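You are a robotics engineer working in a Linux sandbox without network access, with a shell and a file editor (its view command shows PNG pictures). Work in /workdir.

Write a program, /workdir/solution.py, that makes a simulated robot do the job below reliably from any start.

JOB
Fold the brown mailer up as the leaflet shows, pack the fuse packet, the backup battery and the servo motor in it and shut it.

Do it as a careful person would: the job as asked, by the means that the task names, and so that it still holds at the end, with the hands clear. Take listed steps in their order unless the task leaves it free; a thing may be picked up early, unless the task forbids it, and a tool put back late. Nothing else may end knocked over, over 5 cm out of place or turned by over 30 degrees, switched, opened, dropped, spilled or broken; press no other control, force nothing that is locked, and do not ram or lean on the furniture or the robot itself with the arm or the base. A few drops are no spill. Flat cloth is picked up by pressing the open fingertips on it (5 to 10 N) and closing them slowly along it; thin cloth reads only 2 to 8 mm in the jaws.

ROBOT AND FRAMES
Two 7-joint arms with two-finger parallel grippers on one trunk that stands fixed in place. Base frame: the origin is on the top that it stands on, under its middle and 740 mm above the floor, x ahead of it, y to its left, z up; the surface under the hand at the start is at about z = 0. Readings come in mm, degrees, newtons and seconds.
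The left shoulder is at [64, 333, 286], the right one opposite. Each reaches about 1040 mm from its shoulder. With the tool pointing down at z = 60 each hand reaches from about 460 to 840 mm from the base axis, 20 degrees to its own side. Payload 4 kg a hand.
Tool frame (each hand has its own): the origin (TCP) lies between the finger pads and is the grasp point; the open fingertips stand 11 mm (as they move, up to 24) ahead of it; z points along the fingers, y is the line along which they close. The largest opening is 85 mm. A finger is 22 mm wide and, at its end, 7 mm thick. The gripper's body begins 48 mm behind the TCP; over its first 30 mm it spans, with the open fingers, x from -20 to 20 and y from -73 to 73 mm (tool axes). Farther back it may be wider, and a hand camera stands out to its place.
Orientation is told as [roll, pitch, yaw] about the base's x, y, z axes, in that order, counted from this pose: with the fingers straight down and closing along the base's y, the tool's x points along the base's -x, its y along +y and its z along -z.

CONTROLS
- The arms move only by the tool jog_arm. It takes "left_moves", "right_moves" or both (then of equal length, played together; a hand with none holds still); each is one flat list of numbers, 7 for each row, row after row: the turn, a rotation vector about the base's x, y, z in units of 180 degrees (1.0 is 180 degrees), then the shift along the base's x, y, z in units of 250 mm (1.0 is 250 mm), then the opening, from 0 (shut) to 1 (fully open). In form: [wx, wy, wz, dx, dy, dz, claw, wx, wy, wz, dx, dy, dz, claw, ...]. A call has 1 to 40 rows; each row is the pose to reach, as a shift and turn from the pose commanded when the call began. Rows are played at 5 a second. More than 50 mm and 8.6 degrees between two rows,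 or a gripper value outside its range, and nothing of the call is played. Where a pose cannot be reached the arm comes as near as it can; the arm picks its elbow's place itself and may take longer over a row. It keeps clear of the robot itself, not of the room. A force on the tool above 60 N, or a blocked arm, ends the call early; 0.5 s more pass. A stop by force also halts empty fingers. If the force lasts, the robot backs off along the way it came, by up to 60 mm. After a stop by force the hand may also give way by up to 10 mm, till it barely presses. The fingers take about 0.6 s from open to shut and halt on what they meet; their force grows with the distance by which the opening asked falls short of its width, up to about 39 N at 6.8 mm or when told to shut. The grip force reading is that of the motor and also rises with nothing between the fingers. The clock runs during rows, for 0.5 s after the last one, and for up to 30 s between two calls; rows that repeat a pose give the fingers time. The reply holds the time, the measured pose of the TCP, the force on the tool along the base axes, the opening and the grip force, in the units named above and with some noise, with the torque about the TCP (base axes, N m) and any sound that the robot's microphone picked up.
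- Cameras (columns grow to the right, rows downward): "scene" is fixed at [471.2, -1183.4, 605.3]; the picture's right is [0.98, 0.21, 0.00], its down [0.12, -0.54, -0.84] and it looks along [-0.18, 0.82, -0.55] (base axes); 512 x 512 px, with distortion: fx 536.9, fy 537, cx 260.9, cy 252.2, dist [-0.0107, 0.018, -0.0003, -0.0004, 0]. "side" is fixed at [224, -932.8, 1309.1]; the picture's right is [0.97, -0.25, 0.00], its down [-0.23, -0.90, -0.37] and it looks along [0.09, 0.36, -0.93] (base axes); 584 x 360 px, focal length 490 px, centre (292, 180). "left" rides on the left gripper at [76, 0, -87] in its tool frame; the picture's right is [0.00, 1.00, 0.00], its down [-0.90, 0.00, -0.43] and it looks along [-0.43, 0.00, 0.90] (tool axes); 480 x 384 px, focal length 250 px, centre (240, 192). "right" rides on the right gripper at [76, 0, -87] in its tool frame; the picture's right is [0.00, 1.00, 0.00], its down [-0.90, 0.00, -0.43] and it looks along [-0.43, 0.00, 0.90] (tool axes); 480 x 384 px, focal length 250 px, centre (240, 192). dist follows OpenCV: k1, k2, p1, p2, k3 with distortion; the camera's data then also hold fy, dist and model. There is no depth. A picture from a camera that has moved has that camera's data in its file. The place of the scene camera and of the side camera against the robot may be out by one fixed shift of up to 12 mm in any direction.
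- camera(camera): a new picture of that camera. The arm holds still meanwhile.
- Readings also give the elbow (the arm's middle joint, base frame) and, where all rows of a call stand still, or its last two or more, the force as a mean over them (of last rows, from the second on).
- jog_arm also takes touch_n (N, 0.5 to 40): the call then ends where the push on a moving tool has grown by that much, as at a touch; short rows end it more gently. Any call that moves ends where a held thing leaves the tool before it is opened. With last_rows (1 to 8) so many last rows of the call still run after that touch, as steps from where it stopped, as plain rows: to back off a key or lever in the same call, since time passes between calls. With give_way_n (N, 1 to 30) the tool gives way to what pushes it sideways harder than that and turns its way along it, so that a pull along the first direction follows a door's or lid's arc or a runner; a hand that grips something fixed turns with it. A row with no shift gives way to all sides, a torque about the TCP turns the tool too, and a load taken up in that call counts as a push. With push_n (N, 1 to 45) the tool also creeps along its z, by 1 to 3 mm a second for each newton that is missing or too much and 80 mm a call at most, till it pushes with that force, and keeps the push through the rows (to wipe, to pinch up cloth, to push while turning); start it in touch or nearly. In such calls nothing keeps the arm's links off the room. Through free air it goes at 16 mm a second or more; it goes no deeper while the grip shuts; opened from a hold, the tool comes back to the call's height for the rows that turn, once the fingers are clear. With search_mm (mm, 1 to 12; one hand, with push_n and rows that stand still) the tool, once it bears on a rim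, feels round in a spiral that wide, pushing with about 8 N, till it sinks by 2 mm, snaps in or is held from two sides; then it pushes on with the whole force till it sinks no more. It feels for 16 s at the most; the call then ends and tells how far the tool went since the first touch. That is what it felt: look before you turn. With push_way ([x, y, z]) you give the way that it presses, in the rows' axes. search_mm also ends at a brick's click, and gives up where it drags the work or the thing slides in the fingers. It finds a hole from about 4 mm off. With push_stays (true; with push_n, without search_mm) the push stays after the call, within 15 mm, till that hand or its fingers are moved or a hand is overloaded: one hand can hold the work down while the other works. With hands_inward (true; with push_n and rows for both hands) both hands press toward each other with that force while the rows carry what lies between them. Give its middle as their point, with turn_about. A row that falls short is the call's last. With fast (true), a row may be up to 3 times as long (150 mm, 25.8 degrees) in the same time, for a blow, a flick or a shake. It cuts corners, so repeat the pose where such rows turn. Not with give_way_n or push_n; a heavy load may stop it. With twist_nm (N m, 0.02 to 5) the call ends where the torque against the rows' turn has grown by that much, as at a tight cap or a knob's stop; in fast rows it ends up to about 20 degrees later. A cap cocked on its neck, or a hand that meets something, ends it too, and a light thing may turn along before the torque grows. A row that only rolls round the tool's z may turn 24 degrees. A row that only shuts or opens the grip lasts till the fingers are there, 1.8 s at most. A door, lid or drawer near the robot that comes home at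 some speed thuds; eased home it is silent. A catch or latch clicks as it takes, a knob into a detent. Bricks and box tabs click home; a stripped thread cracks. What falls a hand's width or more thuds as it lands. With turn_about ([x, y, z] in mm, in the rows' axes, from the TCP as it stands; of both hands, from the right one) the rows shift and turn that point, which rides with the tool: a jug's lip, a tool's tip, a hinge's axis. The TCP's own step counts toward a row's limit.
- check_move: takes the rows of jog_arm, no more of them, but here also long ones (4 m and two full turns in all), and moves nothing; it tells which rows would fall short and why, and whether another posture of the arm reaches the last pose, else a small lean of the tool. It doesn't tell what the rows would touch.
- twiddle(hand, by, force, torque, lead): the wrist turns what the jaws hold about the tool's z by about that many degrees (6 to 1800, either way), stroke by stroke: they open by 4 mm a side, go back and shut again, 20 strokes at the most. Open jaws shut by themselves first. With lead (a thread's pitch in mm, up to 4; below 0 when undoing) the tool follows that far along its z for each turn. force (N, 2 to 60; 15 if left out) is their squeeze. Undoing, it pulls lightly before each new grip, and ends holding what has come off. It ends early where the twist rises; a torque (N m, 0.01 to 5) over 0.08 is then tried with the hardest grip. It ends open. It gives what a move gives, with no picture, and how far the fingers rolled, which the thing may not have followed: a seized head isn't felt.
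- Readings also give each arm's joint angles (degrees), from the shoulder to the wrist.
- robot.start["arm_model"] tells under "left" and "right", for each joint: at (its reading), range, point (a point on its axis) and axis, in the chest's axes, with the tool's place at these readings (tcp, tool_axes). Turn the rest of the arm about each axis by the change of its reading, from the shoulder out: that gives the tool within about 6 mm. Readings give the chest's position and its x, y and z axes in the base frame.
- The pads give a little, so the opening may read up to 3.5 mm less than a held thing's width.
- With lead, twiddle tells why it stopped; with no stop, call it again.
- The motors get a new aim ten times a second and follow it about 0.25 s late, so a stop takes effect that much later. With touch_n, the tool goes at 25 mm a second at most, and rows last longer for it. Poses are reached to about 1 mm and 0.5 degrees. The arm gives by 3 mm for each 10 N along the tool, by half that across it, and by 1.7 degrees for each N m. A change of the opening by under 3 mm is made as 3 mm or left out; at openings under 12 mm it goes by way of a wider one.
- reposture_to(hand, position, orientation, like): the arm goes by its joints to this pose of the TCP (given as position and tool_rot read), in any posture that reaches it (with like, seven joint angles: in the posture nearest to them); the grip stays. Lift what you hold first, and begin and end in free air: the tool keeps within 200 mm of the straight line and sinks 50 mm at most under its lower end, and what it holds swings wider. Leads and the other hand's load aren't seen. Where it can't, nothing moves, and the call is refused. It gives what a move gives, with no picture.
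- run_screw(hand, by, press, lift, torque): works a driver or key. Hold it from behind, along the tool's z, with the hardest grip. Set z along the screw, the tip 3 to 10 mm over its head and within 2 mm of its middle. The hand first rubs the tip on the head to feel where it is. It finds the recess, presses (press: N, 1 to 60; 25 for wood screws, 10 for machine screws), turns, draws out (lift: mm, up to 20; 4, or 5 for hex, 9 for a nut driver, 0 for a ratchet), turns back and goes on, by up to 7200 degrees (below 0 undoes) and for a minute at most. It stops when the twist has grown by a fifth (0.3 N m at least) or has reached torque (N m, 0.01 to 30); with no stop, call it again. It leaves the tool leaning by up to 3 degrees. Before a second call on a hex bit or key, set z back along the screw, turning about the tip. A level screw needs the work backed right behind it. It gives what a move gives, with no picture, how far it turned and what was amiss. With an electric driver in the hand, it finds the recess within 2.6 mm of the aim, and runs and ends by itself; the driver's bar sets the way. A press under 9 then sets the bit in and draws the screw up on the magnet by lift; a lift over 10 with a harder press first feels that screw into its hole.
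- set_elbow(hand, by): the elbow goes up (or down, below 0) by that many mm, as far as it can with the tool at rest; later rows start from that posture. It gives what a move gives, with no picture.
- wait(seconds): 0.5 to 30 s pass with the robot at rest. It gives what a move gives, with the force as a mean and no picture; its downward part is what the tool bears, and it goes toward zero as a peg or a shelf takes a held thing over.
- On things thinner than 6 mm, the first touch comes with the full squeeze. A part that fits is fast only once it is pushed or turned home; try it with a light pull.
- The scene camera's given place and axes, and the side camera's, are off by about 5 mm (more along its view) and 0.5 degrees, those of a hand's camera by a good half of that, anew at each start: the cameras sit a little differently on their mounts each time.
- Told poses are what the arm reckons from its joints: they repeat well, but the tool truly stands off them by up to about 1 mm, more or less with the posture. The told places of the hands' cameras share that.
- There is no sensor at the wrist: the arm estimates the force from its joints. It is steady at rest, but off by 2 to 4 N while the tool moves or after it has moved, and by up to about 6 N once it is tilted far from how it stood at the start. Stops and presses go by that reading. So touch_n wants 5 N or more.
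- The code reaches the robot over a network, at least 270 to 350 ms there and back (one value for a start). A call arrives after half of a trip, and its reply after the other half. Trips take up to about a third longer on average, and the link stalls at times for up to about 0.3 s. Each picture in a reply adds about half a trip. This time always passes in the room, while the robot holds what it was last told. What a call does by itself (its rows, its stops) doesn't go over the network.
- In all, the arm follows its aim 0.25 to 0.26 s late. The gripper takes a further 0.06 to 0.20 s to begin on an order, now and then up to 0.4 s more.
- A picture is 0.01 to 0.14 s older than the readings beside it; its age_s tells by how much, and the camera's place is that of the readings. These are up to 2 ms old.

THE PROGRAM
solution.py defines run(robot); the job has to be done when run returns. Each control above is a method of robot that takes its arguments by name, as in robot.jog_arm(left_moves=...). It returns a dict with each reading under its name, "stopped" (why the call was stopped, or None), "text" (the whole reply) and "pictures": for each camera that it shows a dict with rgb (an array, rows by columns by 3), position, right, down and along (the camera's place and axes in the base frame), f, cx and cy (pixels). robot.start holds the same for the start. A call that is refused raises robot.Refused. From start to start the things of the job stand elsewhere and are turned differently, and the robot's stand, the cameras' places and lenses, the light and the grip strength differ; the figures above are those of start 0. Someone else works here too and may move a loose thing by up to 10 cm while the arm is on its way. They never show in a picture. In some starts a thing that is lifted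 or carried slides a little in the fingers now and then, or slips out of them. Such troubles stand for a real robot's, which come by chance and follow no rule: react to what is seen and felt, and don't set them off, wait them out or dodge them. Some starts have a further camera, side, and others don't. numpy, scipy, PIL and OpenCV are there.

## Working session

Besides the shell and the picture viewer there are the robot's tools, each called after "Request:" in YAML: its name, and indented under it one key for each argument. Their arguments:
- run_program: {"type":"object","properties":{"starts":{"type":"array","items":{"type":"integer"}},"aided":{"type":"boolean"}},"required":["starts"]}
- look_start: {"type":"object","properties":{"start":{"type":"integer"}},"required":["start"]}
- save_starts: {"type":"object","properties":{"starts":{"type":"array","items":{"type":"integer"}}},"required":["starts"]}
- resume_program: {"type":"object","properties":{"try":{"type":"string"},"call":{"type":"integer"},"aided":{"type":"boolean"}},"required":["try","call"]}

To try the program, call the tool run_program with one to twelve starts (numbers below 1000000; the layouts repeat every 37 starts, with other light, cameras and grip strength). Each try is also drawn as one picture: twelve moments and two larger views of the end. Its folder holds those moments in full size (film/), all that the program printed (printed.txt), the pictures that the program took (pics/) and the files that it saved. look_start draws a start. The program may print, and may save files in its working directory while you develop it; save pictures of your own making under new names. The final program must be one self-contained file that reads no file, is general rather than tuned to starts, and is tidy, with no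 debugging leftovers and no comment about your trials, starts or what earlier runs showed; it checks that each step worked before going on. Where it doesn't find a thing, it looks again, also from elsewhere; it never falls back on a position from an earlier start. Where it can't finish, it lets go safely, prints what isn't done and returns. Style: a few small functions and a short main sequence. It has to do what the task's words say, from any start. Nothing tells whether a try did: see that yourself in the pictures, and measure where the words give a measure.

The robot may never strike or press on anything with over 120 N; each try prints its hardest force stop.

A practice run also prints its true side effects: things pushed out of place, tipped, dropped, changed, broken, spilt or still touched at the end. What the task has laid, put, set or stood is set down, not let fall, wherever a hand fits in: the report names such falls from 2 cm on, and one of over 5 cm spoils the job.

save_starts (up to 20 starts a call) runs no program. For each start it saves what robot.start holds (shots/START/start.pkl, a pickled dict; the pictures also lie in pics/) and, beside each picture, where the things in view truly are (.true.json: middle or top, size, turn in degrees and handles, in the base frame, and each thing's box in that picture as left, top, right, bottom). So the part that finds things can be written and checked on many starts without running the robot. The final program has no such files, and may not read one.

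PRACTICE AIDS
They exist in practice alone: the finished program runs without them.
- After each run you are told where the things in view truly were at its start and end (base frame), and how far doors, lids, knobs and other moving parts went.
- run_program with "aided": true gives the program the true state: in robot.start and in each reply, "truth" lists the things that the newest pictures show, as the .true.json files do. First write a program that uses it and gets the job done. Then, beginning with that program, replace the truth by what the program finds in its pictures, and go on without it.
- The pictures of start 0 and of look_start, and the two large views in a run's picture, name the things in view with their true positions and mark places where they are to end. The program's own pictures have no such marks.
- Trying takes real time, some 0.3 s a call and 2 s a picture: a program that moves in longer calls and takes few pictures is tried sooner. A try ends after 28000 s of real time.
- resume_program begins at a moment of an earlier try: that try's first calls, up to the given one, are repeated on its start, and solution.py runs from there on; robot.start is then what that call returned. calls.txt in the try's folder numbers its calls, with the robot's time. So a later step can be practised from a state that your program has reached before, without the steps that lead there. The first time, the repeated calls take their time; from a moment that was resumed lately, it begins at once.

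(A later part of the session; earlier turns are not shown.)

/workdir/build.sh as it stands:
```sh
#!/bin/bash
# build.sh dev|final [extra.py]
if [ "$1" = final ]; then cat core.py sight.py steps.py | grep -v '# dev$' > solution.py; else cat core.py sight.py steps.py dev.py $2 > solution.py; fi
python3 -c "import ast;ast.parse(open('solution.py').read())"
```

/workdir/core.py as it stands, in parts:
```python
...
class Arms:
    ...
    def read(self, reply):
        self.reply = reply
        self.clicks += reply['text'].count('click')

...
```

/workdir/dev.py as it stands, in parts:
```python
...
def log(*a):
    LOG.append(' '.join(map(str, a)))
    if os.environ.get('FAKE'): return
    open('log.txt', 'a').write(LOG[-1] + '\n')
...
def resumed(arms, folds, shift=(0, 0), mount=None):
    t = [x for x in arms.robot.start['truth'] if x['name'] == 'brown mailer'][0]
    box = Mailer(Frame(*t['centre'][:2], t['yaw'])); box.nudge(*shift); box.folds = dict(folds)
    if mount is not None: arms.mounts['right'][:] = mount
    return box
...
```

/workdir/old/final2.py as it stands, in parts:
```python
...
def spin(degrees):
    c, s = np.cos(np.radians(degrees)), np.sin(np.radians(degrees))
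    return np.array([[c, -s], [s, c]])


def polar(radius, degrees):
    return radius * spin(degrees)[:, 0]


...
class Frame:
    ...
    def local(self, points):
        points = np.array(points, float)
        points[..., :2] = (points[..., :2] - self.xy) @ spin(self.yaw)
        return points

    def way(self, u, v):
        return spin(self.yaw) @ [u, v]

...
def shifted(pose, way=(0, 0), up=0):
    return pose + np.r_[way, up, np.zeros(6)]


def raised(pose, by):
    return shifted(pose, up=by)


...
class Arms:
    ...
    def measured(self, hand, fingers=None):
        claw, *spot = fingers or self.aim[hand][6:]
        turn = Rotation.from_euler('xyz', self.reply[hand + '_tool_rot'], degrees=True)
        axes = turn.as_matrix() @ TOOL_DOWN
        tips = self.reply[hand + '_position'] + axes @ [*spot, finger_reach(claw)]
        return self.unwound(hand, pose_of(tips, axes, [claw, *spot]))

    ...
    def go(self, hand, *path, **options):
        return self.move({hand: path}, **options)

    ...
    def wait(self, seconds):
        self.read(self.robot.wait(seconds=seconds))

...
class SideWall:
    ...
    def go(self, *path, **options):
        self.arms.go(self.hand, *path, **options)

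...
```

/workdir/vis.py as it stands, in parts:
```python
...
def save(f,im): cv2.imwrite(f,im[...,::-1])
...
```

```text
truly, at the end (base frame, mm): brown mailer middle [415.0, -299.0, 2.0], turned -48.0 degrees; fuse packet middle [378.0, -260.0, 12.0], turned -137.0 degrees; brown mailer inside top [418.0, -296.0, 3.0], turned -48.0 degrees; backup battery middle [451.0, -337.0, 12.0], turned 44.0 degrees; servo motor middle [406.0, -304.0, 12.0], turned 42.0 degrees; pink cloth middle [146.0, -24.0, 17.0], its own corners [[87.0, -79.0, 1.0], [165.0, -61.0, 1.0], [229.0, 74.0, 1.0], [116.0, 59.0, 6.0]], 26% lying open; brown mailer right wall top middle [478.0, -370.0, 65.0], turned to 87.5 degrees (shut 90.0, open 0.0); brown mailer right lid wing middle [472.0, -362.0, 39.0], turned to 95.4 degrees (shut 90.0, open 0.0); brown mailer lid middle [415.0, -299.0, 62.0], turned to 91.1 degrees (shut 90.0, open 0.0); brown mailer front wall middle [371.0, -338.0, 33.0], turned to 89.2 degrees (shut 90.0, open 0.0); brown mailer right outer wall middle [480.0, -372.0, 33.0], turned to 89.6 degrees (shut 90.0, open 0.0); brown mailer right inner wall middle [476.0, -367.0, 34.0], turned to 91.8 degrees (shut 90.0, open 0.0); brown mailer tuck flap middle [374.0, -336.0, 32.0], turned to 88.4 degrees (shut 90.0, open 0.0); brown mailer left wall top middle [351.0, -228.0, 65.0], turned to 87.5 degrees (shut 90.0, open 0.0); brown mailer right back ear middle [501.0, -349.0, 31.0], turned to 89.5 degrees (shut 90.0, open 0.0); blue cloth middle [-11.0, -152.0, 23.0], its own corners [[-11.0, -145.0, 1.0], [40.0, -192.0, 1.0], [78.0, -187.0, 3.0], [-72.0, -102.0, 16.0]], 18% lying open
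truly, parts that move: brown mailer right back ear turns from 90 (shut) to 0 (open) degrees: 0 at the start, -38.4 to 144.4 on the way, 89.5 at the end; brown mailer right outer wall turns from 90 (shut) to 0 (open) degrees: -0 at the start, -0 to 90.4 on the way, 89.6 at the end; brown mailer right wall top turns from 90 (shut) to 0 (open) degrees: 0 at the start, -0.2 to 89.3 on the way, 87.5 at the end; brown mailer right inner wall turns from 90 (shut) to 0 (open) degrees: 0 at the start, 0 to 126.1 on the way, 91.8 at the end; brown mailer right lid wing turns from 90 (shut) to 0 (open) degrees: 0 at the start, -0.7 to 172 on the way, 95.4 at the end; brown mailer back wall turns from 90 (shut) to 0 (open) degrees: -0 at the start, -0 to 150.8 on the way, 91.2 at the end; brown mailer right front ear turns from 90 (shut) to 0 (open) degrees: -0 at the start, -24.7 to 151.6 on the way, 89.5 at the end; brown mailer lid turns from 90 (shut) to 0 (open) degrees: -0 at the start, -9.2 to 91.2 on the way, 91.1 at the end

start 105: the program ran to its end; ended at 754 s after 310 calls; force stops 0; side effects: none; picture: runs/102_start105/film.png
truly, at the start (base frame, mm): brown mailer middle [228.0, -396.0, 2.0], turned -50.0 degrees; fuse packet middle [515.0, -485.0, 9.0], turned 38.0 degrees; brown mailer inside top [231.0, -393.0, 3.0], turned -50.0 degrees; backup battery middle [493.0, -602.0, 9.0], turned 4.0 degrees; servo motor middle [406.0, -673.0, 9.0], turned -52.0 degrees; leaflet middle [587.0, -135.0, 133.0], turned -47.0 degrees; brown mailer right inner wall middle [356.0, -548.0, 2.0], turned to 0.0 degrees (shut 90.0, open 0.0); brown mailer right wall top middle [334.0, -522.0, 2.0], turned to 0.0 degrees (shut 90.0, open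 0.0); brown mailer right back ear middle [373.0, -432.0, 2.0], turned to 0.0 degrees (shut 90.0, open 0.0); brown mailer right outer wall middle [312.0, -495.0, 2.0], turned to -0.0 degrees (shut 90.0, open 0.0); brown mailer left lid wing middle [294.0, -197.0, 2.0], turned to 0.0 degrees (shut 90.0, open 0.0); pink cloth middle [146.0, -24.0, 17.0], its own corners [[87.0, -79.0, 1.0], [165.0, -61.0, 1.0], [229.0, 74.0, 1.0], [116.0, 59.0, 6.0]], 26% lying open; brown mailer right lid wing middle [435.0, -367.0, 2.0], turned to 0.0 degrees (shut 90.0, open 0.0); brown mailer tuck flap middle [428.0, -229.0, 2.0], turned to -0.0 degrees (shut 90.0, open 0.0); brown mailer right front ear middle [238.0, -544.0, 2.0], turned to -0.0 degrees (shut 90.0, open 0.0); brown mailer lid middle [364.0, -282.0, 2.0], turned to -0.0 degrees (shut 90.0, open 0.0)
truly, at the end (base frame, mm): brown mailer middle [408.0, -304.0, 2.0], turned -49.0 degrees; fuse packet middle [373.0, -264.0, 12.0], turned 41.0 degrees; brown mailer inside top [412.0, -301.0, 3.0], turned -49.0 degrees; backup battery middle [444.0, -343.0, 12.0], turned 41.0 degrees; servo motor middle [417.0, -300.0, 12.0], turned -139.0 degrees; pink cloth middle [146.0, -24.0, 17.0], its own corners [[87.0, -79.0, 1.0], [165.0, -61.0, 1.0], [229.0, 74.0, 1.0], [116.0, 59.0, 6.0]], 26% lying open; brown mailer right wall top middle [471.0, -376.0, 65.0], turned to 87.8 degrees (shut 90.0, open 0.0); brown mailer right front ear middle [446.0, -397.0, 32.0], turned to 89.5 degrees (shut 90.0, open 0.0); brown mailer right lid wing middle [465.0, -368.0, 39.0], turned to 95.1 degrees (shut 90.0, open 0.0); brown mailer lid middle [409.0, -304.0, 62.0], turned to 91.1 degrees (shut 90.0, open 0.0); brown mailer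 right outer wall middle [473.0, -379.0, 33.0], turned to 89.6 degrees (shut 90.0, open 0.0); brown mailer right inner wall middle [468.0, -373.0, 34.0], turned to 91.5 degrees (shut 90.0, open 0.0); brown mailer front wall middle [365.0, -342.0, 33.0], turned to 89.2 degrees (shut 90.0, open 0.0); brown mailer tuck flap middle [367.0, -340.0, 32.0], turned to 88.4 degrees (shut 90.0, open 0.0); brown mailer left wall top middle [346.0, -232.0, 64.0], turned to 92.5 degrees (shut 90.0, open 0.0); brown mailer right back ear middle [494.0, -356.0, 31.0], turned to 89.5 degrees (shut 90.0, open 0.0)
truly, parts that move: brown mailer right inner wall turns from 90 (shut) to 0 (open) degrees: 0 at the start, -0.1 to 125.9 on the way, 91.5 at the end; brown mailer right wall top turns from 90 (shut) to 0 (open) degrees: 0 at the start, -1.4 to 89.6 on the way, 87.8 at the end; brown mailer right back ear turns from 90 (shut) to 0 (open) degrees: 0 at the start, -32.8 to 145.9 on the way, 89.5 at the end; brown mailer right outer wall turns from 90 (shut) to 0 (open) degrees: -0 at the start, -0 to 90.4 on the way, 89.6 at the end; brown mailer left lid wing turns from 90 (shut) to 0 (open) degrees: 0 at the start, -7.4 to 169.1 on the way, 97.4 at the end; brown mailer right lid wing turns from 90 (shut) to 0 (open) degrees: 0 at the start, -0.2 to 172 on the way, 95.1 at the end; brown mailer tuck flap turns from 90 (shut) to 0 (open) degrees: -0 at the start, -0 to 115.7 on the way, 88.4 at the end; brown mailer right front ear turns from 90 (shut) to 0 (open) degrees: -0 at the start, -12.6 to 151.1 on the way, 89.5 at the end

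start 106: the program ran to its end; ended at 758 s after 312 calls; force stops 0; side effects: none; picture: runs/102_start106/film.png
truly, at the start (base frame, mm): brown mailer middle [275.0, -456.0, 2.0], turned -42.0 degrees; fuse packet middle [554.0, -586.0, 9.0], turned 154.0 degrees; brown mailer inside top [277.0, -453.0, 3.0], turned -42.0 degrees; backup battery middle [574.0, -481.0, 9.0], turned 74.0 degrees; servo motor middle [393.0, -705.0, 9.0], turned 34.0 degrees; brown mailer right back ear middle [423.0, -470.0, 2.0], turned to 0.0 degrees (shut 90.0, open 0.0); brown mailer right lid wing middle [475.0, -397.0, 2.0], turned to 0.0 degrees (shut 90.0, open 0.0); leaflet middle [569.0, -142.0, 133.0], turned -52.0 degrees; brown mailer right outer wall middle [372.0, -542.0, 2.0], turned to -0.0 degrees (shut 90.0, open 0.0); brown mailer right wall top middle [398.0, -565.0, 2.0], turned to 0.0 degrees (shut 90.0, open 0.0); brown mailer back wall middle [334.0, -389.0, 2.0], turned to -0.0 degrees (shut 90.0, open 0.0); brown mailer right inner wall middle [424.0, -588.0, 2.0], turned to 0.0 degrees (shut 90.0, open 0.0); brown mailer lid middle [392.0, -324.0, 2.0], turned to -0.0 degrees (shut 90.0, open 0.0); brown mailer right front ear middle [307.0, -601.0, 2.0], turned to -0.0 degrees (shut 90.0, open 0.0); brown mailer tuck flap middle [448.0, -261.0, 2.0], turned to -0.0 degrees (shut 90.0, open 0.0); brown mailer front wall middle [216.0, -522.0, 2.0], turned to 0.0 degrees (shut 90.0, open 0.0)
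truly, at the end (base frame, mm): brown mailer middle [412.0, -298.0, 2.0], turned -49.0 degrees; fuse packet middle [377.0, -260.0, 12.0], turned 41.0 degrees; brown mailer inside top [415.0, -295.0, 3.0], turned -49.0 degrees; backup battery middle [450.0, -337.0, 12.0], turned 41.0 degrees; servo motor middle [404.0, -304.0, 12.0], turned 41.0 degrees; pink cloth middle [146.0, -24.0, 17.0], its own corners [[87.0, -79.0, 1.0], [165.0, -61.0, 1.0], [229.0, 74.0, 1.0], [116.0, 59.0, 6.0]], 26% lying open; brown mailer right wall top middle [474.0, -370.0, 65.0], turned to 86.6 degrees (shut 90.0, open 0.0); brown mailer right front ear middle [449.0, -391.0, 32.0], turned to 89.5 degrees (shut 90.0, open 0.0); brown mailer right lid wing middle [467.0, -361.0, 39.0], turned to 97.0 degrees (shut 90.0, open 0.0); brown mailer right outer wall middle [476.0, -373.0, 33.0], turned to 89.6 degrees (shut 90.0, open 0.0); brown mailer right inner wall middle [471.0, -367.0, 34.0], turned to 92.8 degrees (shut 90.0, open 0.0); brown mailer lid middle [412.0, -298.0, 62.0], turned to 91.1 degrees (shut 90.0, open 0.0); brown mailer front wall middle [368.0, -336.0, 33.0], turned to 89.2 degrees (shut 90.0, open 0.0); brown mailer tuck flap middle [370.0, -334.0, 32.0], turned to 88.4 degrees (shut 90.0, open 0.0); brown mailer left wall top middle [350.0, -226.0, 64.0], turned to 91.8 degrees (shut 90.0, open 0.0); brown mailer right back ear middle [498.0, -350.0, 31.0], turned to 89.5 degrees (shut 90.0, open 0.0)
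truly, parts that move: brown mailer right back ear turns from 90 (shut) to 0 (open) degrees: 0 at the start, -45.3 to 145 on the way, 89.5 at the end; brown mailer right lid wing turns from 90 (shut) to 0 (open) degrees: 0 at the start, -0.1 to 172 on the way, 97 at the end; brown mailer right outer wall turns from 90 (shut) to 0 (open) degrees: -0 at the start, -0 to 90.5 on the way, 89.6 at the end; brown mailer right wall top turns from 90 (shut) to 0 (open) degrees: 0 at the start, -1.3 to 88.9 on the way, 86.6 at the end; brown mailer back wall turns from 90 (shut) to 0 (open) degrees: -0 at the start, -0 to 152.6 on the way, 91.2 at the end; brown mailer right inner wall turns from 90 (shut) to 0 (open) degrees: 0 at the start, 0 to 127.4 on the way, 92.8 at the end; brown mailer lid turns from 90 (shut) to 0 (open) degrees: -0 at the start, -13.5 to 91.2 on the way, 91.1 at the end; brown mailer right front ear turns from 90 (shut) to 0 (open) degrees: -0 at the start, -21.5 to 151.6 on the way, 89.5 at the end

start 113: the program ran to its end; ended at 798 s after 332 calls; force stops 0; side effects: none; picture: runs/102_start113/film.png
truly, at the start (base frame, mm): brown mailer middle [230.0, -425.0, 2.0], turned -40.0 degrees; fuse packet middle [588.0, -406.0, 9.0], turned 167.0 degrees; brown mailer inside top [232.0, -422.0, 3.0], turned -40.0 degrees; backup battery middle [497.0, -514.0, 9.0], turned 150.0 degrees; servo motor middle [400.0, -654.0, 9.0], turned 14.0 degrees; leaflet middle [557.0, -131.0, 133.0], turned -43.0 degrees; brown mailer right inner wall middle [382.0, -553.0, 2.0], turned to 0.0 degrees (shut 90.0, open 0.0); brown mailer right wall top middle [355.0, -531.0, 2.0], turned to 0.0 degrees (shut 90.0, open 0.0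); brown mailer right outer wall middle [329.0, -509.0, 2.0], turned to -0.0 degrees (shut 90.0, open 0.0); brown mailer right front ear middle [265.0, -569.0, 2.0], turned to -0.0 degrees (shut 90.0, open 0.0); brown mailer right back ear middle [378.0, -435.0, 2.0], turned to 0.0 degrees (shut 90.0, open 0.0); brown mailer right lid wing middle [428.0, -361.0, 2.0], turned to 0.0 degrees (shut 90.0, open 0.0); brown mailer tuck flap middle [398.0, -226.0, 2.0], turned to -0.0 degrees (shut 90.0, open 0.0); model arm hand middle [820.0, -682.0, 270.0], turned to -0.0 degrees (shut -15.0, open 90.0); model arm forearm middle [820.0, -670.0, 213.0], turned to -0.0 degrees (shut -15.0, open 95.0); brown mailer front wall middle [172.0, -492.0, 2.0], turned to 0.0 degrees (shut 90.0, open 0.0)
truly, at the end (base frame, mm): brown mailer middle [413.0, -298.0, 2.0], turned -49.0 degrees; fuse packet middle [378.0, -260.0, 12.0], turned 42.0 degrees; brown mailer inside top [416.0, -296.0, 3.0], turned -49.0 degrees; backup battery middle [449.0, -338.0, 12.0], turned 41.0 degrees; servo motor middle [405.0, -304.0, 12.0], turned 40.0 degrees; pink cloth middle [146.0, -24.0, 17.0], its own corners [[87.0, -79.0, 1.0], [165.0, -61.0, 1.0], [229.0, 74.0, 1.0], [116.0, 59.0, 6.0]], 26% lying open; brown mailer right wall top middle [476.0, -370.0, 65.0], turned to 87.0 degrees (shut 90.0, open 0.0); brown mailer right front ear middle [452.0, -391.0, 32.0], turned to 89.5 degrees (shut 90.0, open 0.0); brown mailer right lid wing middle [470.0, -362.0, 39.0], turned to 92.9 degrees (shut 90.0, open 0.0); brown mailer lid middle [413.0, -298.0, 62.0], turned to 91.1 degrees (shut 90.0, open 0.0); brown mailer right outer wall middle [478.0, -372.0, 33.0], turned to 89.6 degrees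 (shut 90.0, open 0.0); brown mailer right inner wall middle [474.0, -367.0, 34.0], turned to 92.3 degrees (shut 90.0, open 0.0); brown mailer front wall middle [370.0, -336.0, 33.0], turned to 89.2 degrees (shut 90.0, open 0.0); brown mailer tuck flap middle [372.0, -334.0, 32.0], turned to 88.4 degrees (shut 90.0, open 0.0); brown mailer left wall top middle [350.0, -227.0, 64.0], turned to 91.9 degrees (shut 90.0, open 0.0); brown mailer right back ear middle [500.0, -349.0, 31.0], turned to 89.5 degrees (shut 90.0, open 0.0)
truly, parts that move: brown mailer right inner wall turns from 90 (shut) to 0 (open) degrees: 0 at the start, 0 to 125.4 on the way, 92.3 at the end; brown mailer right wall top turns from 90 (shut) to 0 (open) degrees: 0 at the start, -0.1 to 88.9 on the way, 87 at the end; brown mailer right outer wall turns from 90 (shut) to 0 (open) degrees: -0 at the start, -0.1 to 90.5 on the way, 89.6 at the end; brown mailer right front ear turns from 90 (shut) to 0 (open) degrees: -0 at the start, -24.3 to 148 on the way, 89.5 at the end; brown mailer right back ear turns from 90 (shut) to 0 (open) degrees: 0 at the start, -30.5 to 143 on the way, 89.5 at the end; brown mailer right lid wing turns from 90 (shut) to 0 (open) degrees: 0 at the start, -1.1 to 168.1 on the way, 92.9 at the end; brown mailer tuck flap turns from 90 (shut) to 0 (open) degrees: -0 at the start, -0 to 127.3 on the way, 88.4 at the end; model arm hand turns from -15 (shut) to 90 (open) degrees: -0 at the start, -0 to -0 on the way, -0 at the end

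start 114: the program ran to its end; ended at 771 s after 326 calls; force stops 1, the hardest at 60 N; side effects: none; picture: runs/102_start114/film.png
truly, at the start (base frame, mm): brown mailer middle [330.0, -442.0, 2.0], turned -62.0 degrees; fuse packet middle [628.0, -485.0, 9.0], turned 43.0 degrees; brown mailer inside top [333.0, -440.0, 3.0], turned -62.0 degrees; backup battery middle [339.0, -667.0, 9.0], turned -51.0 degrees; servo motor middle [410.0, -711.0, 9.0], turned 141.0 degrees; brown mailer right front ear middle [309.0, -589.0, 2.0], turned to -0.0 degrees (shut 90.0, open 0.0); leaflet middle [621.0, -161.0, 133.0], turned -44.0 degrees; brown mailer right inner wall middle [423.0, -618.0, 2.0], turned to 0.0 degrees (shut 90.0, open 0.0); brown mailer right wall top middle [407.0, -588.0, 2.0], turned to 0.0 degrees (shut 90.0, open 0.0); pink cloth middle [146.0, -24.0, 17.0], its own corners [[87.0, -79.0, 1.0], [165.0, -61.0, 1.0], [229.0, 74.0, 1.0], [116.0, 59.0, 6.0]], 26% lying open; brown mailer right outer wall middle [391.0, -557.0, 2.0], turned to -0.0 degrees (shut 90.0, open 0.0); brown mailer front wall middle [251.0, -483.0, 2.0], turned to 0.0 degrees (shut 90.0, open 0.0); brown mailer left lid wing middle [435.0, -262.0, 2.0], turned to 0.0 degrees (shut 90.0, open 0.0); brown mailer left back ear middle [351.0, -295.0, 2.0], turned to 0.0 degrees (shut 90.0, open 0.0); brown mailer left inner wall middle [237.0, -266.0, 2.0], turned to 0.0 degrees (shut 90.0, open 0.0); brown mailer left wall top middle [253.0, -296.0, 2.0], turned to 0.0 degrees (shut 90.0, open 0.0)
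truly, at the end (base frame, mm): brown mailer middle [410.0, -301.0, 2.0], turned -50.0 degrees; fuse packet middle [377.0, -260.0, 12.0], turned 40.0 degrees; brown mailer inside top [413.0, -299.0, 3.0], turned -50.0 degrees; backup battery middle [445.0, -343.0, 12.0], turned -140.0 degrees; servo motor middle [402.0, -307.0, 12.0], turned 41.0 degrees; pink cloth middle [146.0, -24.0, 17.0], its own corners [[87.0, -79.0, 1.0], [165.0, -61.0, 1.0], [229.0, 74.0, 1.0], [116.0, 59.0, 6.0]], 26% lying open; brown mailer right wall top middle [472.0, -374.0, 65.0], turned to 87.1 degrees (shut 90.0, open 0.0); brown mailer right front ear middle [447.0, -395.0, 32.0], turned to 89.5 degrees (shut 90.0, open 0.0); brown mailer right lid wing middle [466.0, -367.0, 39.0], turned to 92.5 degrees (shut 90.0, open 0.0); brown mailer right outer wall middle [474.0, -377.0, 33.0], turned to 89.6 degrees (shut 90.0, open 0.0); brown mailer lid middle [410.0, -301.0, 62.0], turned to 91.1 degrees (shut 90.0, open 0.0); brown mailer right inner wall middle [469.0, -371.0, 34.0], turned to 92.3 degrees (shut 90.0, open 0.0); brown mailer front wall middle [366.0, -339.0, 33.0], turned to 89.2 degrees (shut 90.0, open 0.0); brown mailer tuck flap middle [368.0, -337.0, 32.0], turned to 88.4 degrees (shut 90.0, open 0.0); brown mailer left wall top middle [349.0, -229.0, 64.0], turned to 92.2 degrees (shut 90.0, open 0.0); brown mailer right back ear middle [495.0, -354.0, 31.0], turned to 89.5 degrees (shut 90.0, open 0.0)
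truly, parts that move: brown mailer right front ear turns from 90 (shut) to 0 (open) degrees: -0 at the start, -12.4 to 151.9 on the way, 89.5 at the end; brown mailer right inner wall turns from 90 (shut) to 0 (open) degrees: 0 at the start, 0 to 125.8 on the way, 92.3 at the end; brown mailer right wall top turns from 90 (shut) to 0 (open) degrees: 0 at the start, -0.9 to 89.1 on the way, 87.1 at the end; brown mailer right outer wall turns from 90 (shut) to 0 (open) degrees: -0 at the start, -0 to 90.4 on the way, 89.6 at the end; brown mailer front wall turns from 90 (shut) to 0 (open) degrees: 0 at the start, 0 to 140.9 on the way, 89.2 at the end; brown mailer left lid wing turns from 90 (shut) to 0 (open) degrees: 0 at the start, -17.6 to 169.4 on the way, 96.6 at the end; brown mailer left back ear turns from 90 (shut) to 0 (open) degrees: 0 at the start, -35.1 to 145 on the way, 89.5 at the end; brown mailer left inner wall turns from 90 (shut) to 0 (open) degrees: 0 at the start, -0.1 to 138.2 on the way, 87.1 at the end

start 115: the program ran to its end; ended at 862 s after 355 calls; force stops 0; side effects: none; picture: runs/102_start115/film.png
truly, at the start (base frame, mm): brown mailer middle [225.0, -430.0, 2.0], turned -64.0 degrees; fuse packet middle [470.0, -621.0, 9.0], turned 86.0 degrees; brown mailer inside top [228.0, -428.0, 3.0], turned -64.0 degrees; backup battery middle [507.0, -554.0, 9.0], turned 124.0 degrees; servo motor middle [565.0, -471.0, 9.0], turned -99.0 degrees; leaflet middle [569.0, -128.0, 133.0], turned -45.0 degrees; brown mailer right back ear middle [357.0, -499.0, 2.0], turned to 0.0 degrees (shut 90.0, open 0.0); brown mailer right lid wing middle [432.0, -450.0, 2.0], turned to 0.0 degrees (shut 90.0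, open 0.0); brown mailer right wall top middle [298.0, -578.0, 2.0], turned to 0.0 degrees (shut 90.0, open 0.0); brown mailer right outer wall middle [282.0, -546.0, 2.0], turned to -0.0 degrees (shut 90.0, open 0.0); brown mailer left lid wing middle [335.0, -252.0, 2.0], turned to 0.0 degrees (shut 90.0, open 0.0); brown mailer right inner wall middle [313.0, -608.0, 2.0], turned to 0.0 degrees (shut 90.0, open 0.0); pink cloth middle [146.0, -24.0, 17.0], its own corners [[87.0, -79.0, 1.0], [165.0, -61.0, 1.0], [229.0, 74.0, 1.0], [116.0, 59.0, 6.0]], 26% lying open; brown mailer back wall middle [305.0, -390.0, 2.0], turned to -0.0 degrees (shut 90.0, open 0.0); brown mailer lid middle [383.0, -352.0, 2.0], turned to -0.0 degrees (shut 90.0, open 0.0); brown mailer left back ear middle [250.0, -283.0, 2.0], turned to 0.0 degrees (shut 90.0, open 0.0)
truly, at the end (base frame, mm): brown mailer middle [412.0, -307.0, 2.0], turned -49.0 degrees; fuse packet middle [376.0, -267.0, 12.0], turned 41.0 degrees; brown mailer inside top [415.0, -304.0, 3.0], turned -49.0 degrees; backup battery middle [448.0, -348.0, 12.0], turned 42.0 degrees; servo motor middle [420.0, -303.0, 12.0], turned -138.0 degrees; pink cloth middle [146.0, -24.0, 17.0], its own corners [[87.0, -79.0, 1.0], [165.0, -61.0, 1.0], [229.0, 74.0, 1.0], [116.0, 59.0, 6.0]], 26% lying open; brown mailer right wall top middle [475.0, -378.0, 64.0], turned to 92.5 degrees (shut 90.0, open 0.0); brown mailer right front ear middle [451.0, -400.0, 32.0], turned to 89.5 degrees (shut 90.0, open 0.0); brown mailer right lid wing middle [469.0, -371.0, 39.0], turned to 93.2 degrees (shut 90.0, open 0.0); brown mailer lid middle [413.0, -307.0, 62.0], turned to 91.1 degrees (shut 90.0, open 0.0); brown mailer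 front wall middle [369.0, -345.0, 33.0], turned to 89.2 degrees (shut 90.0, open 0.0); brown mailer right outer wall middle [477.0, -381.0, 33.0], turned to 89.6 degrees (shut 90.0, open 0.0); brown mailer right inner wall middle [473.0, -376.0, 33.0], turned to 86.8 degrees (shut 90.0, open 0.0); brown mailer tuck flap middle [371.0, -343.0, 32.0], turned to 88.5 degrees (shut 90.0, open 0.0); brown mailer left wall top middle [350.0, -235.0, 64.0], turned to 92.3 degrees (shut 90.0, open 0.0); brown mailer right back ear middle [499.0, -358.0, 31.0], turned to 89.5 degrees (shut 90.0, open 0.0)
truly, parts that move: brown mailer right back ear turns from 90 (shut) to 0 (open) degrees: 0 at the start, -35.7 to 149.5 on the way, 89.5 at the end; brown mailer right lid wing turns from 90 (shut) to 0 (open) degrees: 0 at the start, -0.8 to 170 on the way, 93.2 at the end; brown mailer right wall top turns from 90 (shut) to 0 (open) degrees: 0 at the start, -0.1 to 95 on the way, 92.5 at the end; brown mailer right outer wall turns from 90 (shut) to 0 (open) degrees: -0 at the start, -0.1 to 90.4 on the way, 89.6 at the end; brown mailer left lid wing turns from 90 (shut) to 0 (open) degrees: 0 at the start, -15.8 to 169.3 on the way, 96.3 at the end; brown mailer right inner wall turns from 90 (shut) to 0 (open) degrees: 0 at the start, 0 to 129.1 on the way, 86.8 at the end; brown mailer back wall turns from 90 (shut) to 0 (open) degrees: -0 at the start, -0 to 150.1 on the way, 91.2 at the end; brown mailer lid turns from 90 (shut) to 0 (open) degrees: -0 at the start, -6.6 to 91.2 on the way, 91.1 at the end

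start 116: the program ran to its end; ended at 733 s after 304 calls; force stops 0; side effects: none; picture: runs/102_start116/film.png
truly, at the start (base frame, mm): brown mailer middle [290.0, -469.0, 2.0], turned -39.0 degrees; fuse packet middle [549.0, -520.0, 9.0], turned 60.0 degrees; brown mailer inside top [292.0, -466.0, 3.0], turned -39.0 degrees; backup battery middle [409.0, -695.0, 9.0], turned 66.0 degrees; servo motor middle [500.0, -623.0, 9.0], turned 22.0 degrees; brown mailer right inner wall middle [445.0, -593.0, 2.0], turned to 0.0 degrees (shut 90.0, open 0.0); brown mailer right wall top middle [418.0, -572.0, 2.0], turned to 0.0 degrees (shut 90.0, open 0.0); brown mailer right outer wall middle [391.0, -550.0, 2.0], turned to -0.0 degrees (shut 90.0, open 0.0); brown mailer right front ear middle [329.0, -613.0, 2.0], turned to -0.0 degrees (shut 90.0, open 0.0); brown mailer right back ear middle [438.0, -476.0, 2.0], turned to 0.0 degrees (shut 90.0, open 0.0); leaflet middle [569.0, -144.0, 133.0], turned -42.0 degrees; brown mailer right lid wing middle [486.0, -400.0, 2.0], turned to 0.0 degrees (shut 90.0, open 0.0); brown mailer front wall middle [234.0, -539.0, 2.0], turned to 0.0 degrees (shut 90.0, open 0.0); brown mailer back wall middle [345.0, -399.0, 2.0], turned to -0.0 degrees (shut 90.0, open 0.0); pink cloth middle [146.0, -24.0, 17.0], its own corners [[87.0, -79.0, 1.0], [165.0, -61.0, 1.0], [229.0, 74.0, 1.0], [116.0, 59.0, 6.0]], 26% lying open; brown mailer left lid wing middle [314.0, -262.0, 2.0], turned to 0.0 degrees (shut 90.0, open 0.0)
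truly, at the end (base frame, mm): brown mailer middle [411.0, -303.0, 2.0], turned -49.0 degrees; fuse packet middle [375.0, -263.0, 12.0], turned 41.0 degrees; brown mailer inside top [414.0, -301.0, 3.0], turned -49.0 degrees; backup battery middle [444.0, -342.0, 12.0], turned 42.0 degrees; servo motor middle [403.0, -307.0, 12.0], turned 42.0 degrees; pink cloth middle [146.0, -24.0, 17.0], its own corners [[87.0, -79.0, 1.0], [165.0, -61.0, 1.0], [229.0, 74.0, 1.0], [116.0, 59.0, 6.0]], 26% lying open; brown mailer right wall top middle [474.0, -375.0, 65.0], turned to 87.3 degrees (shut 90.0, open 0.0); brown mailer right front ear middle [449.0, -396.0, 32.0], turned to 89.5 degrees (shut 90.0, open 0.0); brown mailer right lid wing middle [468.0, -368.0, 39.0], turned to 92.5 degrees (shut 90.0, open 0.0); brown mailer lid middle [411.0, -303.0, 62.0], turned to 91.1 degrees (shut 90.0, open 0.0); brown mailer right outer wall middle [476.0, -378.0, 33.0], turned to 89.6 degrees (shut 90.0, open 0.0); brown mailer right inner wall middle [471.0, -372.0, 34.0], turned to 92.1 degrees (shut 90.0, open 0.0); brown mailer front wall middle [367.0, -342.0, 33.0], turned to 89.2 degrees (shut 90.0, open 0.0); brown mailer tuck flap middle [370.0, -340.0, 32.0], turned to 88.5 degrees (shut 90.0, open 0.0); brown mailer left wall top middle [348.0, -232.0, 64.0], turned to 92.2 degrees (shut 90.0, open 0.0); brown mailer right back ear middle [497.0, -354.0, 31.0], turned to 89.5 degrees (shut 90.0, open 0.0)
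truly, parts that move: brown mailer right inner wall turns from 90 (shut) to 0 (open) degrees: 0 at the start, 0 to 126 on the way, 92.1 at the end; brown mailer right wall top turns from 90 (shut) to 0 (open) degrees: 0 at the start, -2.1 to 89.1 on the way, 87.3 at the end; brown mailer right outer wall turns from 90 (shut) to 0 (open) degrees: -0 at the start, -0 to 90.4 on the way, 89.6 at the end; brown mailer right front ear turns from 90 (shut) to 0 (open) degrees: -0 at the start, -24.7 to 153 on the way, 89.5 at the end; brown mailer right back ear turns from 90 (shut) to 0 (open) degrees: 0 at the start, -32.1 to 147.2 on the way, 89.5 at the end; brown mailer right lid wing turns from 90 (shut) to 0 (open) degrees: 0 at the start, -0.9 to 169.3 on the way, 92.5 at the end; brown mailer front wall turns from 90 (shut) to 0 (open) degrees: 0 at the start, 0 to 145.3 on the way, 89.2 at the end; brown mailer back wall turns from 90 (shut) to 0 (open) degrees: -0 at the start, -0 to 149.2 on the way, 91.2 at the end
```

```bash
cd /workdir; wc -c runs/102_*/printed.txt; for s in 101 114 115 99 104; do echo "== $s: $(grep -c reposture runs/102_start$s/calls.txt) repostures at: $(grep reposture runs/102_start$s/calls.txt | awk '{printf "%s(%ss) ", $1, $2}')"; done
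python3 - <<'EOF'
from PIL import Image
import glob
ims=[Image.open(f).crop((0,600,1280,1000)).resize((640,200)) for f in sorted(glob.glob('runs/102_*/film.png'))]
M=Image.new('RGB',(1280,1200))
for i,im in enumerate(ims): M.paste(im,(640*(i%2),200*(i//2)))
M.save('v/ends102.png')
EOF
```

```text
0 runs/102_start100/printed.txt
0 runs/102_start101/printed.txt
0 runs/102_start102/printed.txt
0 runs/102_start103/printed.txt
0 runs/102_start104/printed.txt
0 runs/102_start105/printed.txt
0 runs/102_start106/printed.txt
0 runs/102_start113/printed.txt
0 runs/102_start114/printed.txt
0 runs/102_start115/printed.txt
0 runs/102_start116/printed.txt
0 runs/102_start99/printed.txt
0 total
== 101: 8 repostures at: 2(6.2s) 3(9.1s) 84(163.6s) 85(165.4s) 109(215.6s) 110(217.3s) 321(752.2s) 322(755.8s) 
== 114: 6 repostures at: 2(6.9s) 3(8.2s) 62(125.1s) 63(126.7s) 257(598.4s) 258(602.2s) 
== 115: 4 repostures at: 2(6.3s) 3(8.6s) 286(681.0s) 287(687.1s) 
== 99: 4 repostures at: 2(6.7s) 3(7.7s) 254(585.2s) 255(591.4s) 
== 104: 4 repostures at: 2(6.3s) 3(9.1s) 257(581.7s) 258(587.7s) 
```

View /workdir/v/ends102.png

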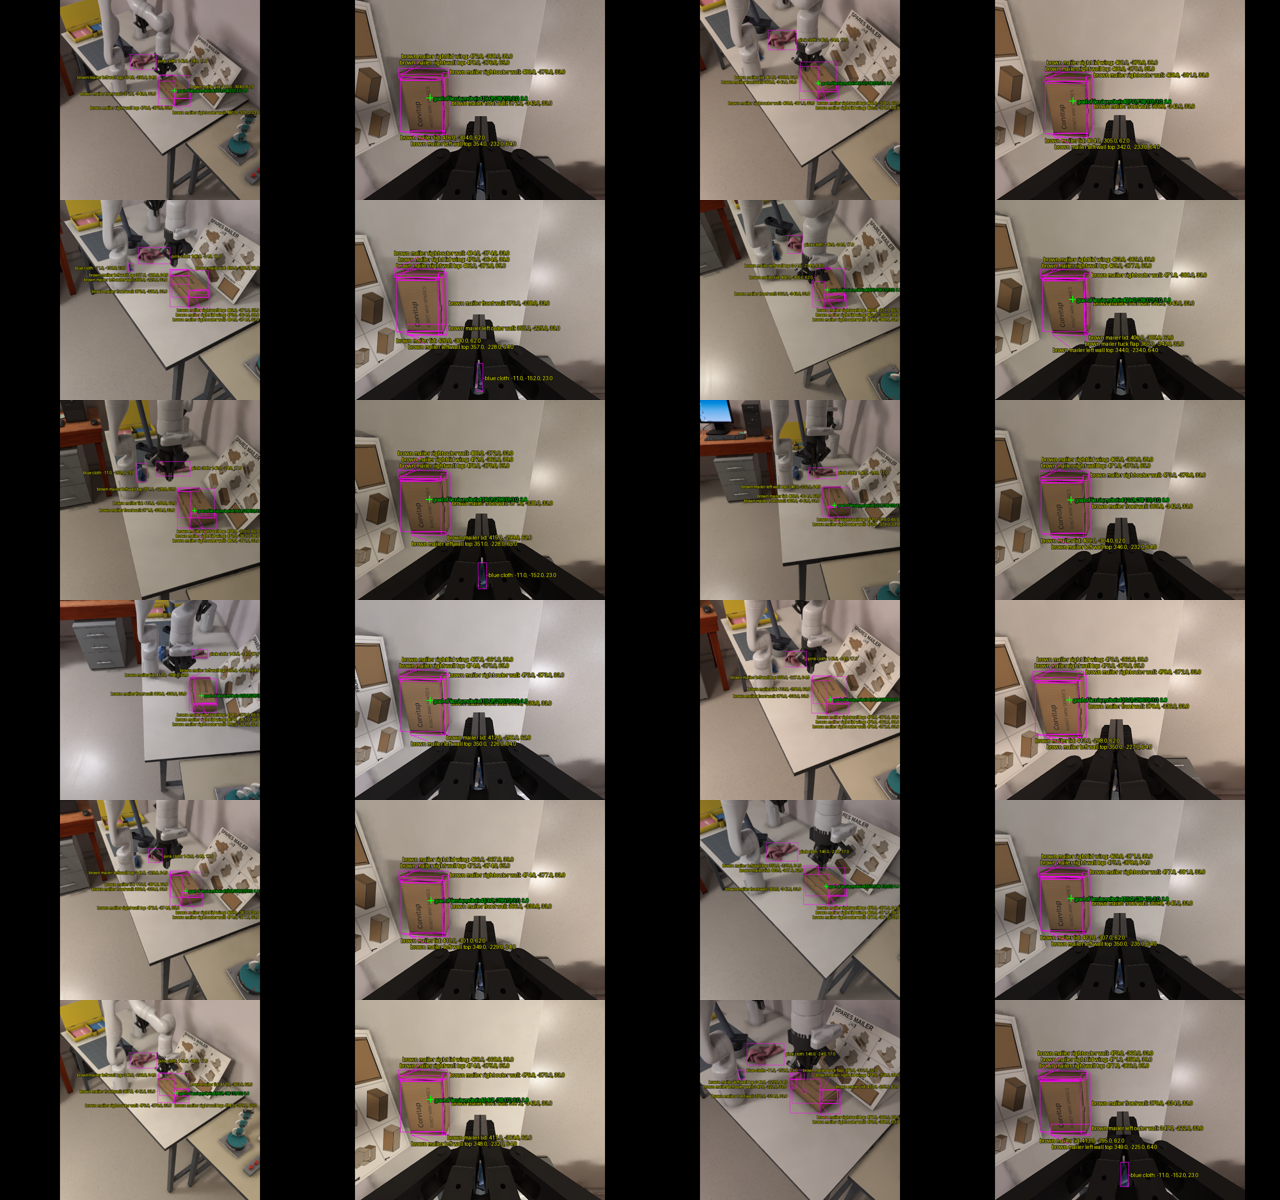

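```bash
cd /workdir && cat > x2.py <<'EOF'

def show(arms, box, tag):
    r = arms.reply
    T = {x['name']: x for x in arms.robot.truth or []}
    s = '%s %s' % (tag, r['clock'])
    for h in ('left', 'right'):
        F = np.array(r[h + '_ft_force'], float); F[:2] = F[:2] @ spin(box.yaw)
        s += ' | %s %s F%s' % (h[0], box.local(arms.measured(h)[:3]), F)
    log(s, {n[13:]: round(x['now']) for n, x in T.items() if n.startswith('brown mailer ') and abs(x.get('now', 0)) > 1.5}, box.local(T['brown mailer']['centre'][:2]) if 'brown mailer' in T else '')
def do_job(arms):
    box = resumed(arms, {})
    arms.aim['right'] = arms.measured('right', [0, -11, 0])
    arms.aim['left'] = arms.measured('left', [0, 0, 0])
    inward = box.way(0, 1)
    show(arms, box, 'start')
    push = dict(push_n=17, push_way=[*inward, 0])
    lift = [polar(62, fold) for fold in range(3, 61, 3)]
    try:
        arms.go('left', raised(arms.aim['left'], -1), rest=2); show(arms, box, 'nudged')
        arms.wait(1); show(arms, box, 'waited')
        arms.go('right', shifted(arms.aim['right'], inward * 17), step=3, rest=5, **push)
        show(arms, box, 'edge')
        arms.go('right', *[shifted(arms.aim['right'], inward * (62 - out), z) for out, z in lift], **push)
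        show(arms, box, 'done')
    except Unfinished as e:
        show(arms, box, 'stop')
    raise SystemExit
EOF
./build.sh dev x2.py
```

```text
(no output)
```

Request:
resume_program:
  try: "runs/091_start75"
  call: 54
  aided: true

```text
start 75: the program ran to its end; ended at 120 s after 3 calls; force stops 1, the hardest at 60 N; side effects: spares mailer is still touched; picture: runs/103_start75/film.png
truly, at the start (base frame, mm): brown mailer middle [245.0, -408.0, 2.0], turned -59.0 degrees; fuse packet middle [528.0, -557.0, 9.0], turned -49.0 degrees; brown mailer inside top [248.0, -405.0, 3.0], turned -59.0 degrees; backup battery middle [580.0, -491.0, 9.0], turned -89.0 degrees; servo motor middle [468.0, -623.0, 9.0], turned -56.0 degrees; leaflet middle [511.0, -84.0, 133.0], turned -46.0 degrees; brown mailer right inner wall middle [347.0, -578.0, 2.0], turned to 0.0 degrees (shut 90.0, open 0.0); brown mailer right wall top middle [330.0, -549.0, 2.0], turned to 0.0 degrees (shut 90.0, open 0.0); brown mailer right outer wall middle [312.0, -519.0, 2.0], turned to -0.0 degrees (shut 90.0, open 0.0); brown mailer right back ear middle [382.0, -465.0, 2.0], turned to 0.0 degrees (shut 90.0, open 0.0); brown mailer right front ear middle [232.0, -556.0, 2.0], turned to -0.0 degrees (shut 90.0, open 0.0); brown mailer left lid wing middle [339.0, -222.0, 2.0], turned to 0.0 degrees (shut 90.0, open 0.0); brown mailer right lid wing middle [453.0, -411.0, 2.0], turned to 0.0 degrees (shut 90.0, open 0.0); pink cloth middle [146.0, -24.0, 17.0], its own corners [[87.0, -79.0, 1.0], [165.0, -61.0, 1.0], [229.0, 74.0, 1.0], [116.0, 59.0, 6.0]], 26% lying open; brown mailer left back ear middle [258.0, -259.0, 2.0], turned to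 0.0 degrees (shut 90.0, open 0.0); brown mailer tuck flap middle [467.0, -273.0, 2.0], turned to -0.0 degrees (shut 90.0, open 0.0)
truly, at the end (base frame, mm): brown mailer middle [274.0, -466.0, 2.0], turned -53.0 degrees; fuse packet middle [550.0, -581.0, 9.0], turned -135.0 degrees; brown mailer inside top [277.0, -464.0, 3.0], turned -53.0 degrees; backup battery middle [614.0, -517.0, 9.0], turned -136.0 degrees; servo motor middle [494.0, -640.0, 9.0], turned -135.0 degrees; brown mailer back wall middle [345.0, -412.0, 2.0], turned to 0.0 degrees (shut 90.0, open 0.0); brown mailer right front ear middle [277.0, -615.0, 2.0], turned to 0.2 degrees (shut 90.0, open 0.0); brown mailer front wall middle [203.0, -520.0, 2.0], turned to 0.1 degrees (shut 90.0, open 0.0); brown mailer right back ear middle [416.0, -509.0, 2.0], turned to 0.3 degrees (shut 90.0, open 0.0); brown mailer right outer wall middle [352.0, -570.0, 2.0], turned to 0.1 degrees (shut 90.0, open 0.0); brown mailer lid middle [415.0, -360.0, 2.0], turned to 0.0 degrees (shut 90.0, open 0.0); brown mailer left back ear middle [271.0, -317.0, 2.0], turned to 0.5 degrees (shut 90.0, open 0.0); brown mailer left outer wall middle [195.0, -362.0, 2.0], turned to 0.1 degrees (shut 90.0, open 0.0); brown mailer right wall top middle [373.0, -598.0, 2.0], turned to -0.0 degrees (shut 90.0, open 0.0); brown mailer right lid wing middle [481.0, -447.0, 2.0], turned to 0.2 degrees (shut 90.0, open 0.0); brown mailer left wall top middle [174.0, -334.0, 2.0], turned to -0.0 degrees (shut 90.0, open 0.0)
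truly, parts that move: brown mailer right inner wall turns from 90 (shut) to 0 (open) degrees: 0 at the start, 0 to 0 on the way, 0 at the end; brown mailer right wall top turns from 90 (shut) to 0 (open) degrees: 0 at the start, 0 to 0 on the way, -0 at the end; brown mailer right outer wall turns from 90 (shut) to 0 (open) degrees: -0 at the start, -0 to 0.2 on the way, 0.1 at the end; brown mailer right back ear turns from 90 (shut) to 0 (open) degrees: 0 at the start, 0 to 0.3 on the way, 0.3 at the end; brown mailer right front ear turns from 90 (shut) to 0 (open) degrees: -0 at the start, -0 to 0.2 on the way, 0.2 at the end; brown mailer left lid wing turns from 90 (shut) to 0 (open) degrees: 0 at the start, 0 to 0 on the way, 0 at the end; brown mailer right lid wing turns from 90 (shut) to 0 (open) degrees: 0 at the start, 0 to 0.2 on the way, 0.2 at the end; brown mailer left back ear turns from 90 (shut) to 0 (open) degrees: 0 at the start, 0 to 0.5 on the way, 0.5 at the end
```

```bash
cd /workdir && cp old/final2.py solution.py; cat runs/103_start75/log.txt | cut -c1-250
```

```text
start 114.5 | l [26.  36.1  4.1] F[-6.   7.8 26.8] | r [  65.3 -128.4    0.3] F[ 0.7 -0.5 -1.9] {} [0. 0.]
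nudged 116.0 | l [26.1 36.   4.1] F[-5.9  7.  27.4] | r [  65.4 -128.4    0.5] F[ 0.9 -0.6 -1.8] {} [0. 0.]
waited 117.8 | l [26.2 36.   4.1] F[-5.7  7.  27.3] | r [  65.4 -128.4    0.5] F[ 0.8 -0.7 -1.7] {} [0. 0.]
   #3 jog_arm ['stopped in row 4 (left hand): the force on the tool passed its limit at 60 N (the readings are from after the stop); the commanded pose is now the measured one']
stop 119.5 | l [26.1 36.7  4.9] F[-0.8 -1.5  0.7] | r [  67.1 -116.9    0.5] F[0.7 0.7 1.4] {} [1. 3.]
```

```bash
cd /workdir && python3 - <<'EOF'
s=open('x2.py').read()
a=s.index("    try:\n"); b=s.index("    except Unfinished")
s=s[:a]+"""    try:
        for i in range(10):
            arms.go('left', raised(arms.aim['left'], -1.5), rest=1); show(arms, box, 'nudged %d' % i)
"""+s[b:]
open('x2.py','w').write(s)
EOF
./build.sh dev x2.py
```

```text
(no output)
```

Request:
resume_program:
  try: "runs/091_start75"
  call: 54
  aided: true

```text
start 75: the program ran to its end; ended at 121 s after 5 calls; force stops 0; side effects: spares mailer is still touched; picture: runs/104_start75/film.png
truly, at the start (base frame, mm): brown mailer middle [245.0, -408.0, 2.0], turned -59.0 degrees; fuse packet middle [528.0, -557.0, 9.0], turned -49.0 degrees; brown mailer inside top [248.0, -405.0, 3.0], turned -59.0 degrees; backup battery middle [580.0, -491.0, 9.0], turned -89.0 degrees; servo motor middle [468.0, -623.0, 9.0], turned -56.0 degrees; leaflet middle [511.0, -84.0, 133.0], turned -46.0 degrees; brown mailer right inner wall middle [347.0, -578.0, 2.0], turned to 0.0 degrees (shut 90.0, open 0.0); brown mailer right wall top middle [330.0, -549.0, 2.0], turned to 0.0 degrees (shut 90.0, open 0.0); brown mailer right outer wall middle [312.0, -519.0, 2.0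], turned to -0.0 degrees (shut 90.0, open 0.0); brown mailer right back ear middle [382.0, -465.0, 2.0], turned to 0.0 degrees (shut 90.0, open 0.0); brown mailer right front ear middle [232.0, -556.0, 2.0], turned to -0.0 degrees (shut 90.0, open 0.0); brown mailer left lid wing middle [339.0, -222.0, 2.0], turned to 0.0 degrees (shut 90.0, open 0.0); brown mailer right lid wing middle [453.0, -411.0, 2.0], turned to 0.0 degrees (shut 90.0, open 0.0); pink cloth middle [146.0, -24.0, 17.0], its own corners [[87.0, -79.0, 1.0], [165.0, -61.0, 1.0], [229.0, 74.0, 1.0], [116.0, 59.0, 6.0]], 26% lying open; brown mailer left back ear middle [258.0, -259.0, 2.0], turned to 0.0 degrees (shut 90.0, open 0.0); brown mailer tuck flap middle [467.0, -273.0, 2.0], turned to -0.0 degrees (shut 90.0, open 0.0)
truly, at the end (base frame, mm): brown mailer middle [270.0, -467.0, 2.0], turned -54.0 degrees; fuse packet middle [550.0, -581.0, 9.0], turned -135.0 degrees; brown mailer inside top [274.0, -465.0, 3.0], turned -54.0 degrees; backup battery middle [614.0, -517.0, 9.0], turned -136.0 degrees; servo motor middle [494.0, -640.0, 9.0], turned -135.0 degrees; brown mailer back wall middle [343.0, -415.0, 2.0], turned to 0.0 degrees (shut 90.0, open 0.0); brown mailer right front ear middle [270.0, -616.0, 2.0], turned to 0.2 degrees (shut 90.0, open 0.0); brown mailer front wall middle [198.0, -519.0, 2.0], turned to 0.1 degrees (shut 90.0, open 0.0); brown mailer right back ear middle [412.0, -514.0, 2.0], turned to 0.2 degrees (shut 90.0, open 0.0); brown mailer right outer wall middle [346.0, -573.0, 2.0], turned to 0.1 degrees (shut 90.0, open 0.0); brown mailer lid middle [414.0, -364.0, 2.0], turned to -0.0 degrees (shut 90.0, open 0.0); brown mailer left back ear middle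 [271.0, -318.0, 2.0], turned to 0.2 degrees (shut 90.0, open 0.0); brown mailer left outer wall middle [194.0, -362.0, 2.0], turned to 0.0 degrees (shut 90.0, open 0.0); brown mailer right wall top middle [367.0, -601.0, 2.0], turned to 0.0 degrees (shut 90.0, open 0.0); brown mailer right lid wing middle [478.0, -453.0, 2.0], turned to 0.1 degrees (shut 90.0, open 0.0); brown mailer left wall top middle [174.0, -334.0, 2.0], turned to 0.0 degrees (shut 90.0, open 0.0)
truly, parts that move: brown mailer right inner wall turns from 90 (shut) to 0 (open) degrees: 0 at the start, 0 to 0 on the way, 0 at the end; brown mailer right wall top turns from 90 (shut) to 0 (open) degrees: 0 at the start, 0 to 0 on the way, 0 at the end; brown mailer right outer wall turns from 90 (shut) to 0 (open) degrees: -0 at the start, -0 to 0.2 on the way, 0.1 at the end; brown mailer right back ear turns from 90 (shut) to 0 (open) degrees: 0 at the start, 0 to 0.2 on the way, 0.2 at the end; brown mailer right front ear turns from 90 (shut) to 0 (open) degrees: -0 at the start, -0 to 0.2 on the way, 0.2 at the end; brown mailer left lid wing turns from 90 (shut) to 0 (open) degrees: 0 at the start, 0 to 0 on the way, 0 at the end; brown mailer right lid wing turns from 90 (shut) to 0 (open) degrees: 0 at the start, 0 to 0.1 on the way, 0.1 at the end; brown mailer left back ear turns from 90 (shut) to 0 (open) degrees: 0 at the start, 0 to 0.2 on the way, 0.2 at the end
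```

```bash
cd /workdir && cp old/final2.py solution.py; cat runs/104_start75/log.txt | cut -c1-250
```

```text
start 114.5 | l [26.  36.1  4.1] F[-6.   7.8 26.8] | r [  65.3 -128.4    0.3] F[ 0.7 -0.5 -1.9] {} [0. 0.]
nudged 0 115.8 | l [26.1 36.   4.1] F[-6.   7.1 27.6] | r [  65.4 -128.4    0.5] F[ 1.1 -0.5 -1.7] {} [0. 0.]
nudged 1 117.0 | l [26.2 36.   4.2] F[-7.6  7.5 29.7] | r [  65.4 -128.4    0.5] F[ 1.  -0.7 -1.7] {} [0. 0.]
nudged 2 118.3 | l [26.3 35.9  4.2] F[-8.6  8.  30.9] | r [  65.4 -128.4    0.5] F[ 0.8 -0.6 -1.7] {} [0. 0.]
nudged 3 119.5 | l [26.5 35.7  4.2] F[-9.9  8.3 33. ] | r [  65.4 -128.4    0.5] F[ 0.9 -0.6 -1.6] {} [0. 0.]
   #5 jog_arm ['stopped in row 2 (left hand): the arm was blocked (hand on something outside); the commanded pose is now the measured one']
stop 121.3 | l [26.6 34.6  5.3] F[-0.3 -0.8  0.4] | r [  65.3 -128.5    0.2] F[ 1.5 -0.6 -1.5] {} [-0.6 -0.8]
```

```bash
cd /workdir && python3 - <<'EOF'
s=open('x2.py').read()
a=s.index("    try:\n"); b=s.index("    except Unfinished")
s=s[:a]+"""    try:
        arms.go('left', raised(arms.aim['left'], 4), rest=2); show(arms, box, 'eased')
        arms.go('right', shifted(arms.aim['right'], inward * 17), step=3, rest=5, **push)
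        show(arms, box, 'edge')
        arms.go('right', *[shifted(arms.aim['right'], inward * (62 - out), z) for out, z in lift], **push)
        show(arms, box, 'done')
"""+s[b:]
open('x2.py','w').write(s)
EOF
./build.sh dev x2.py
```

```text
(no output)
```

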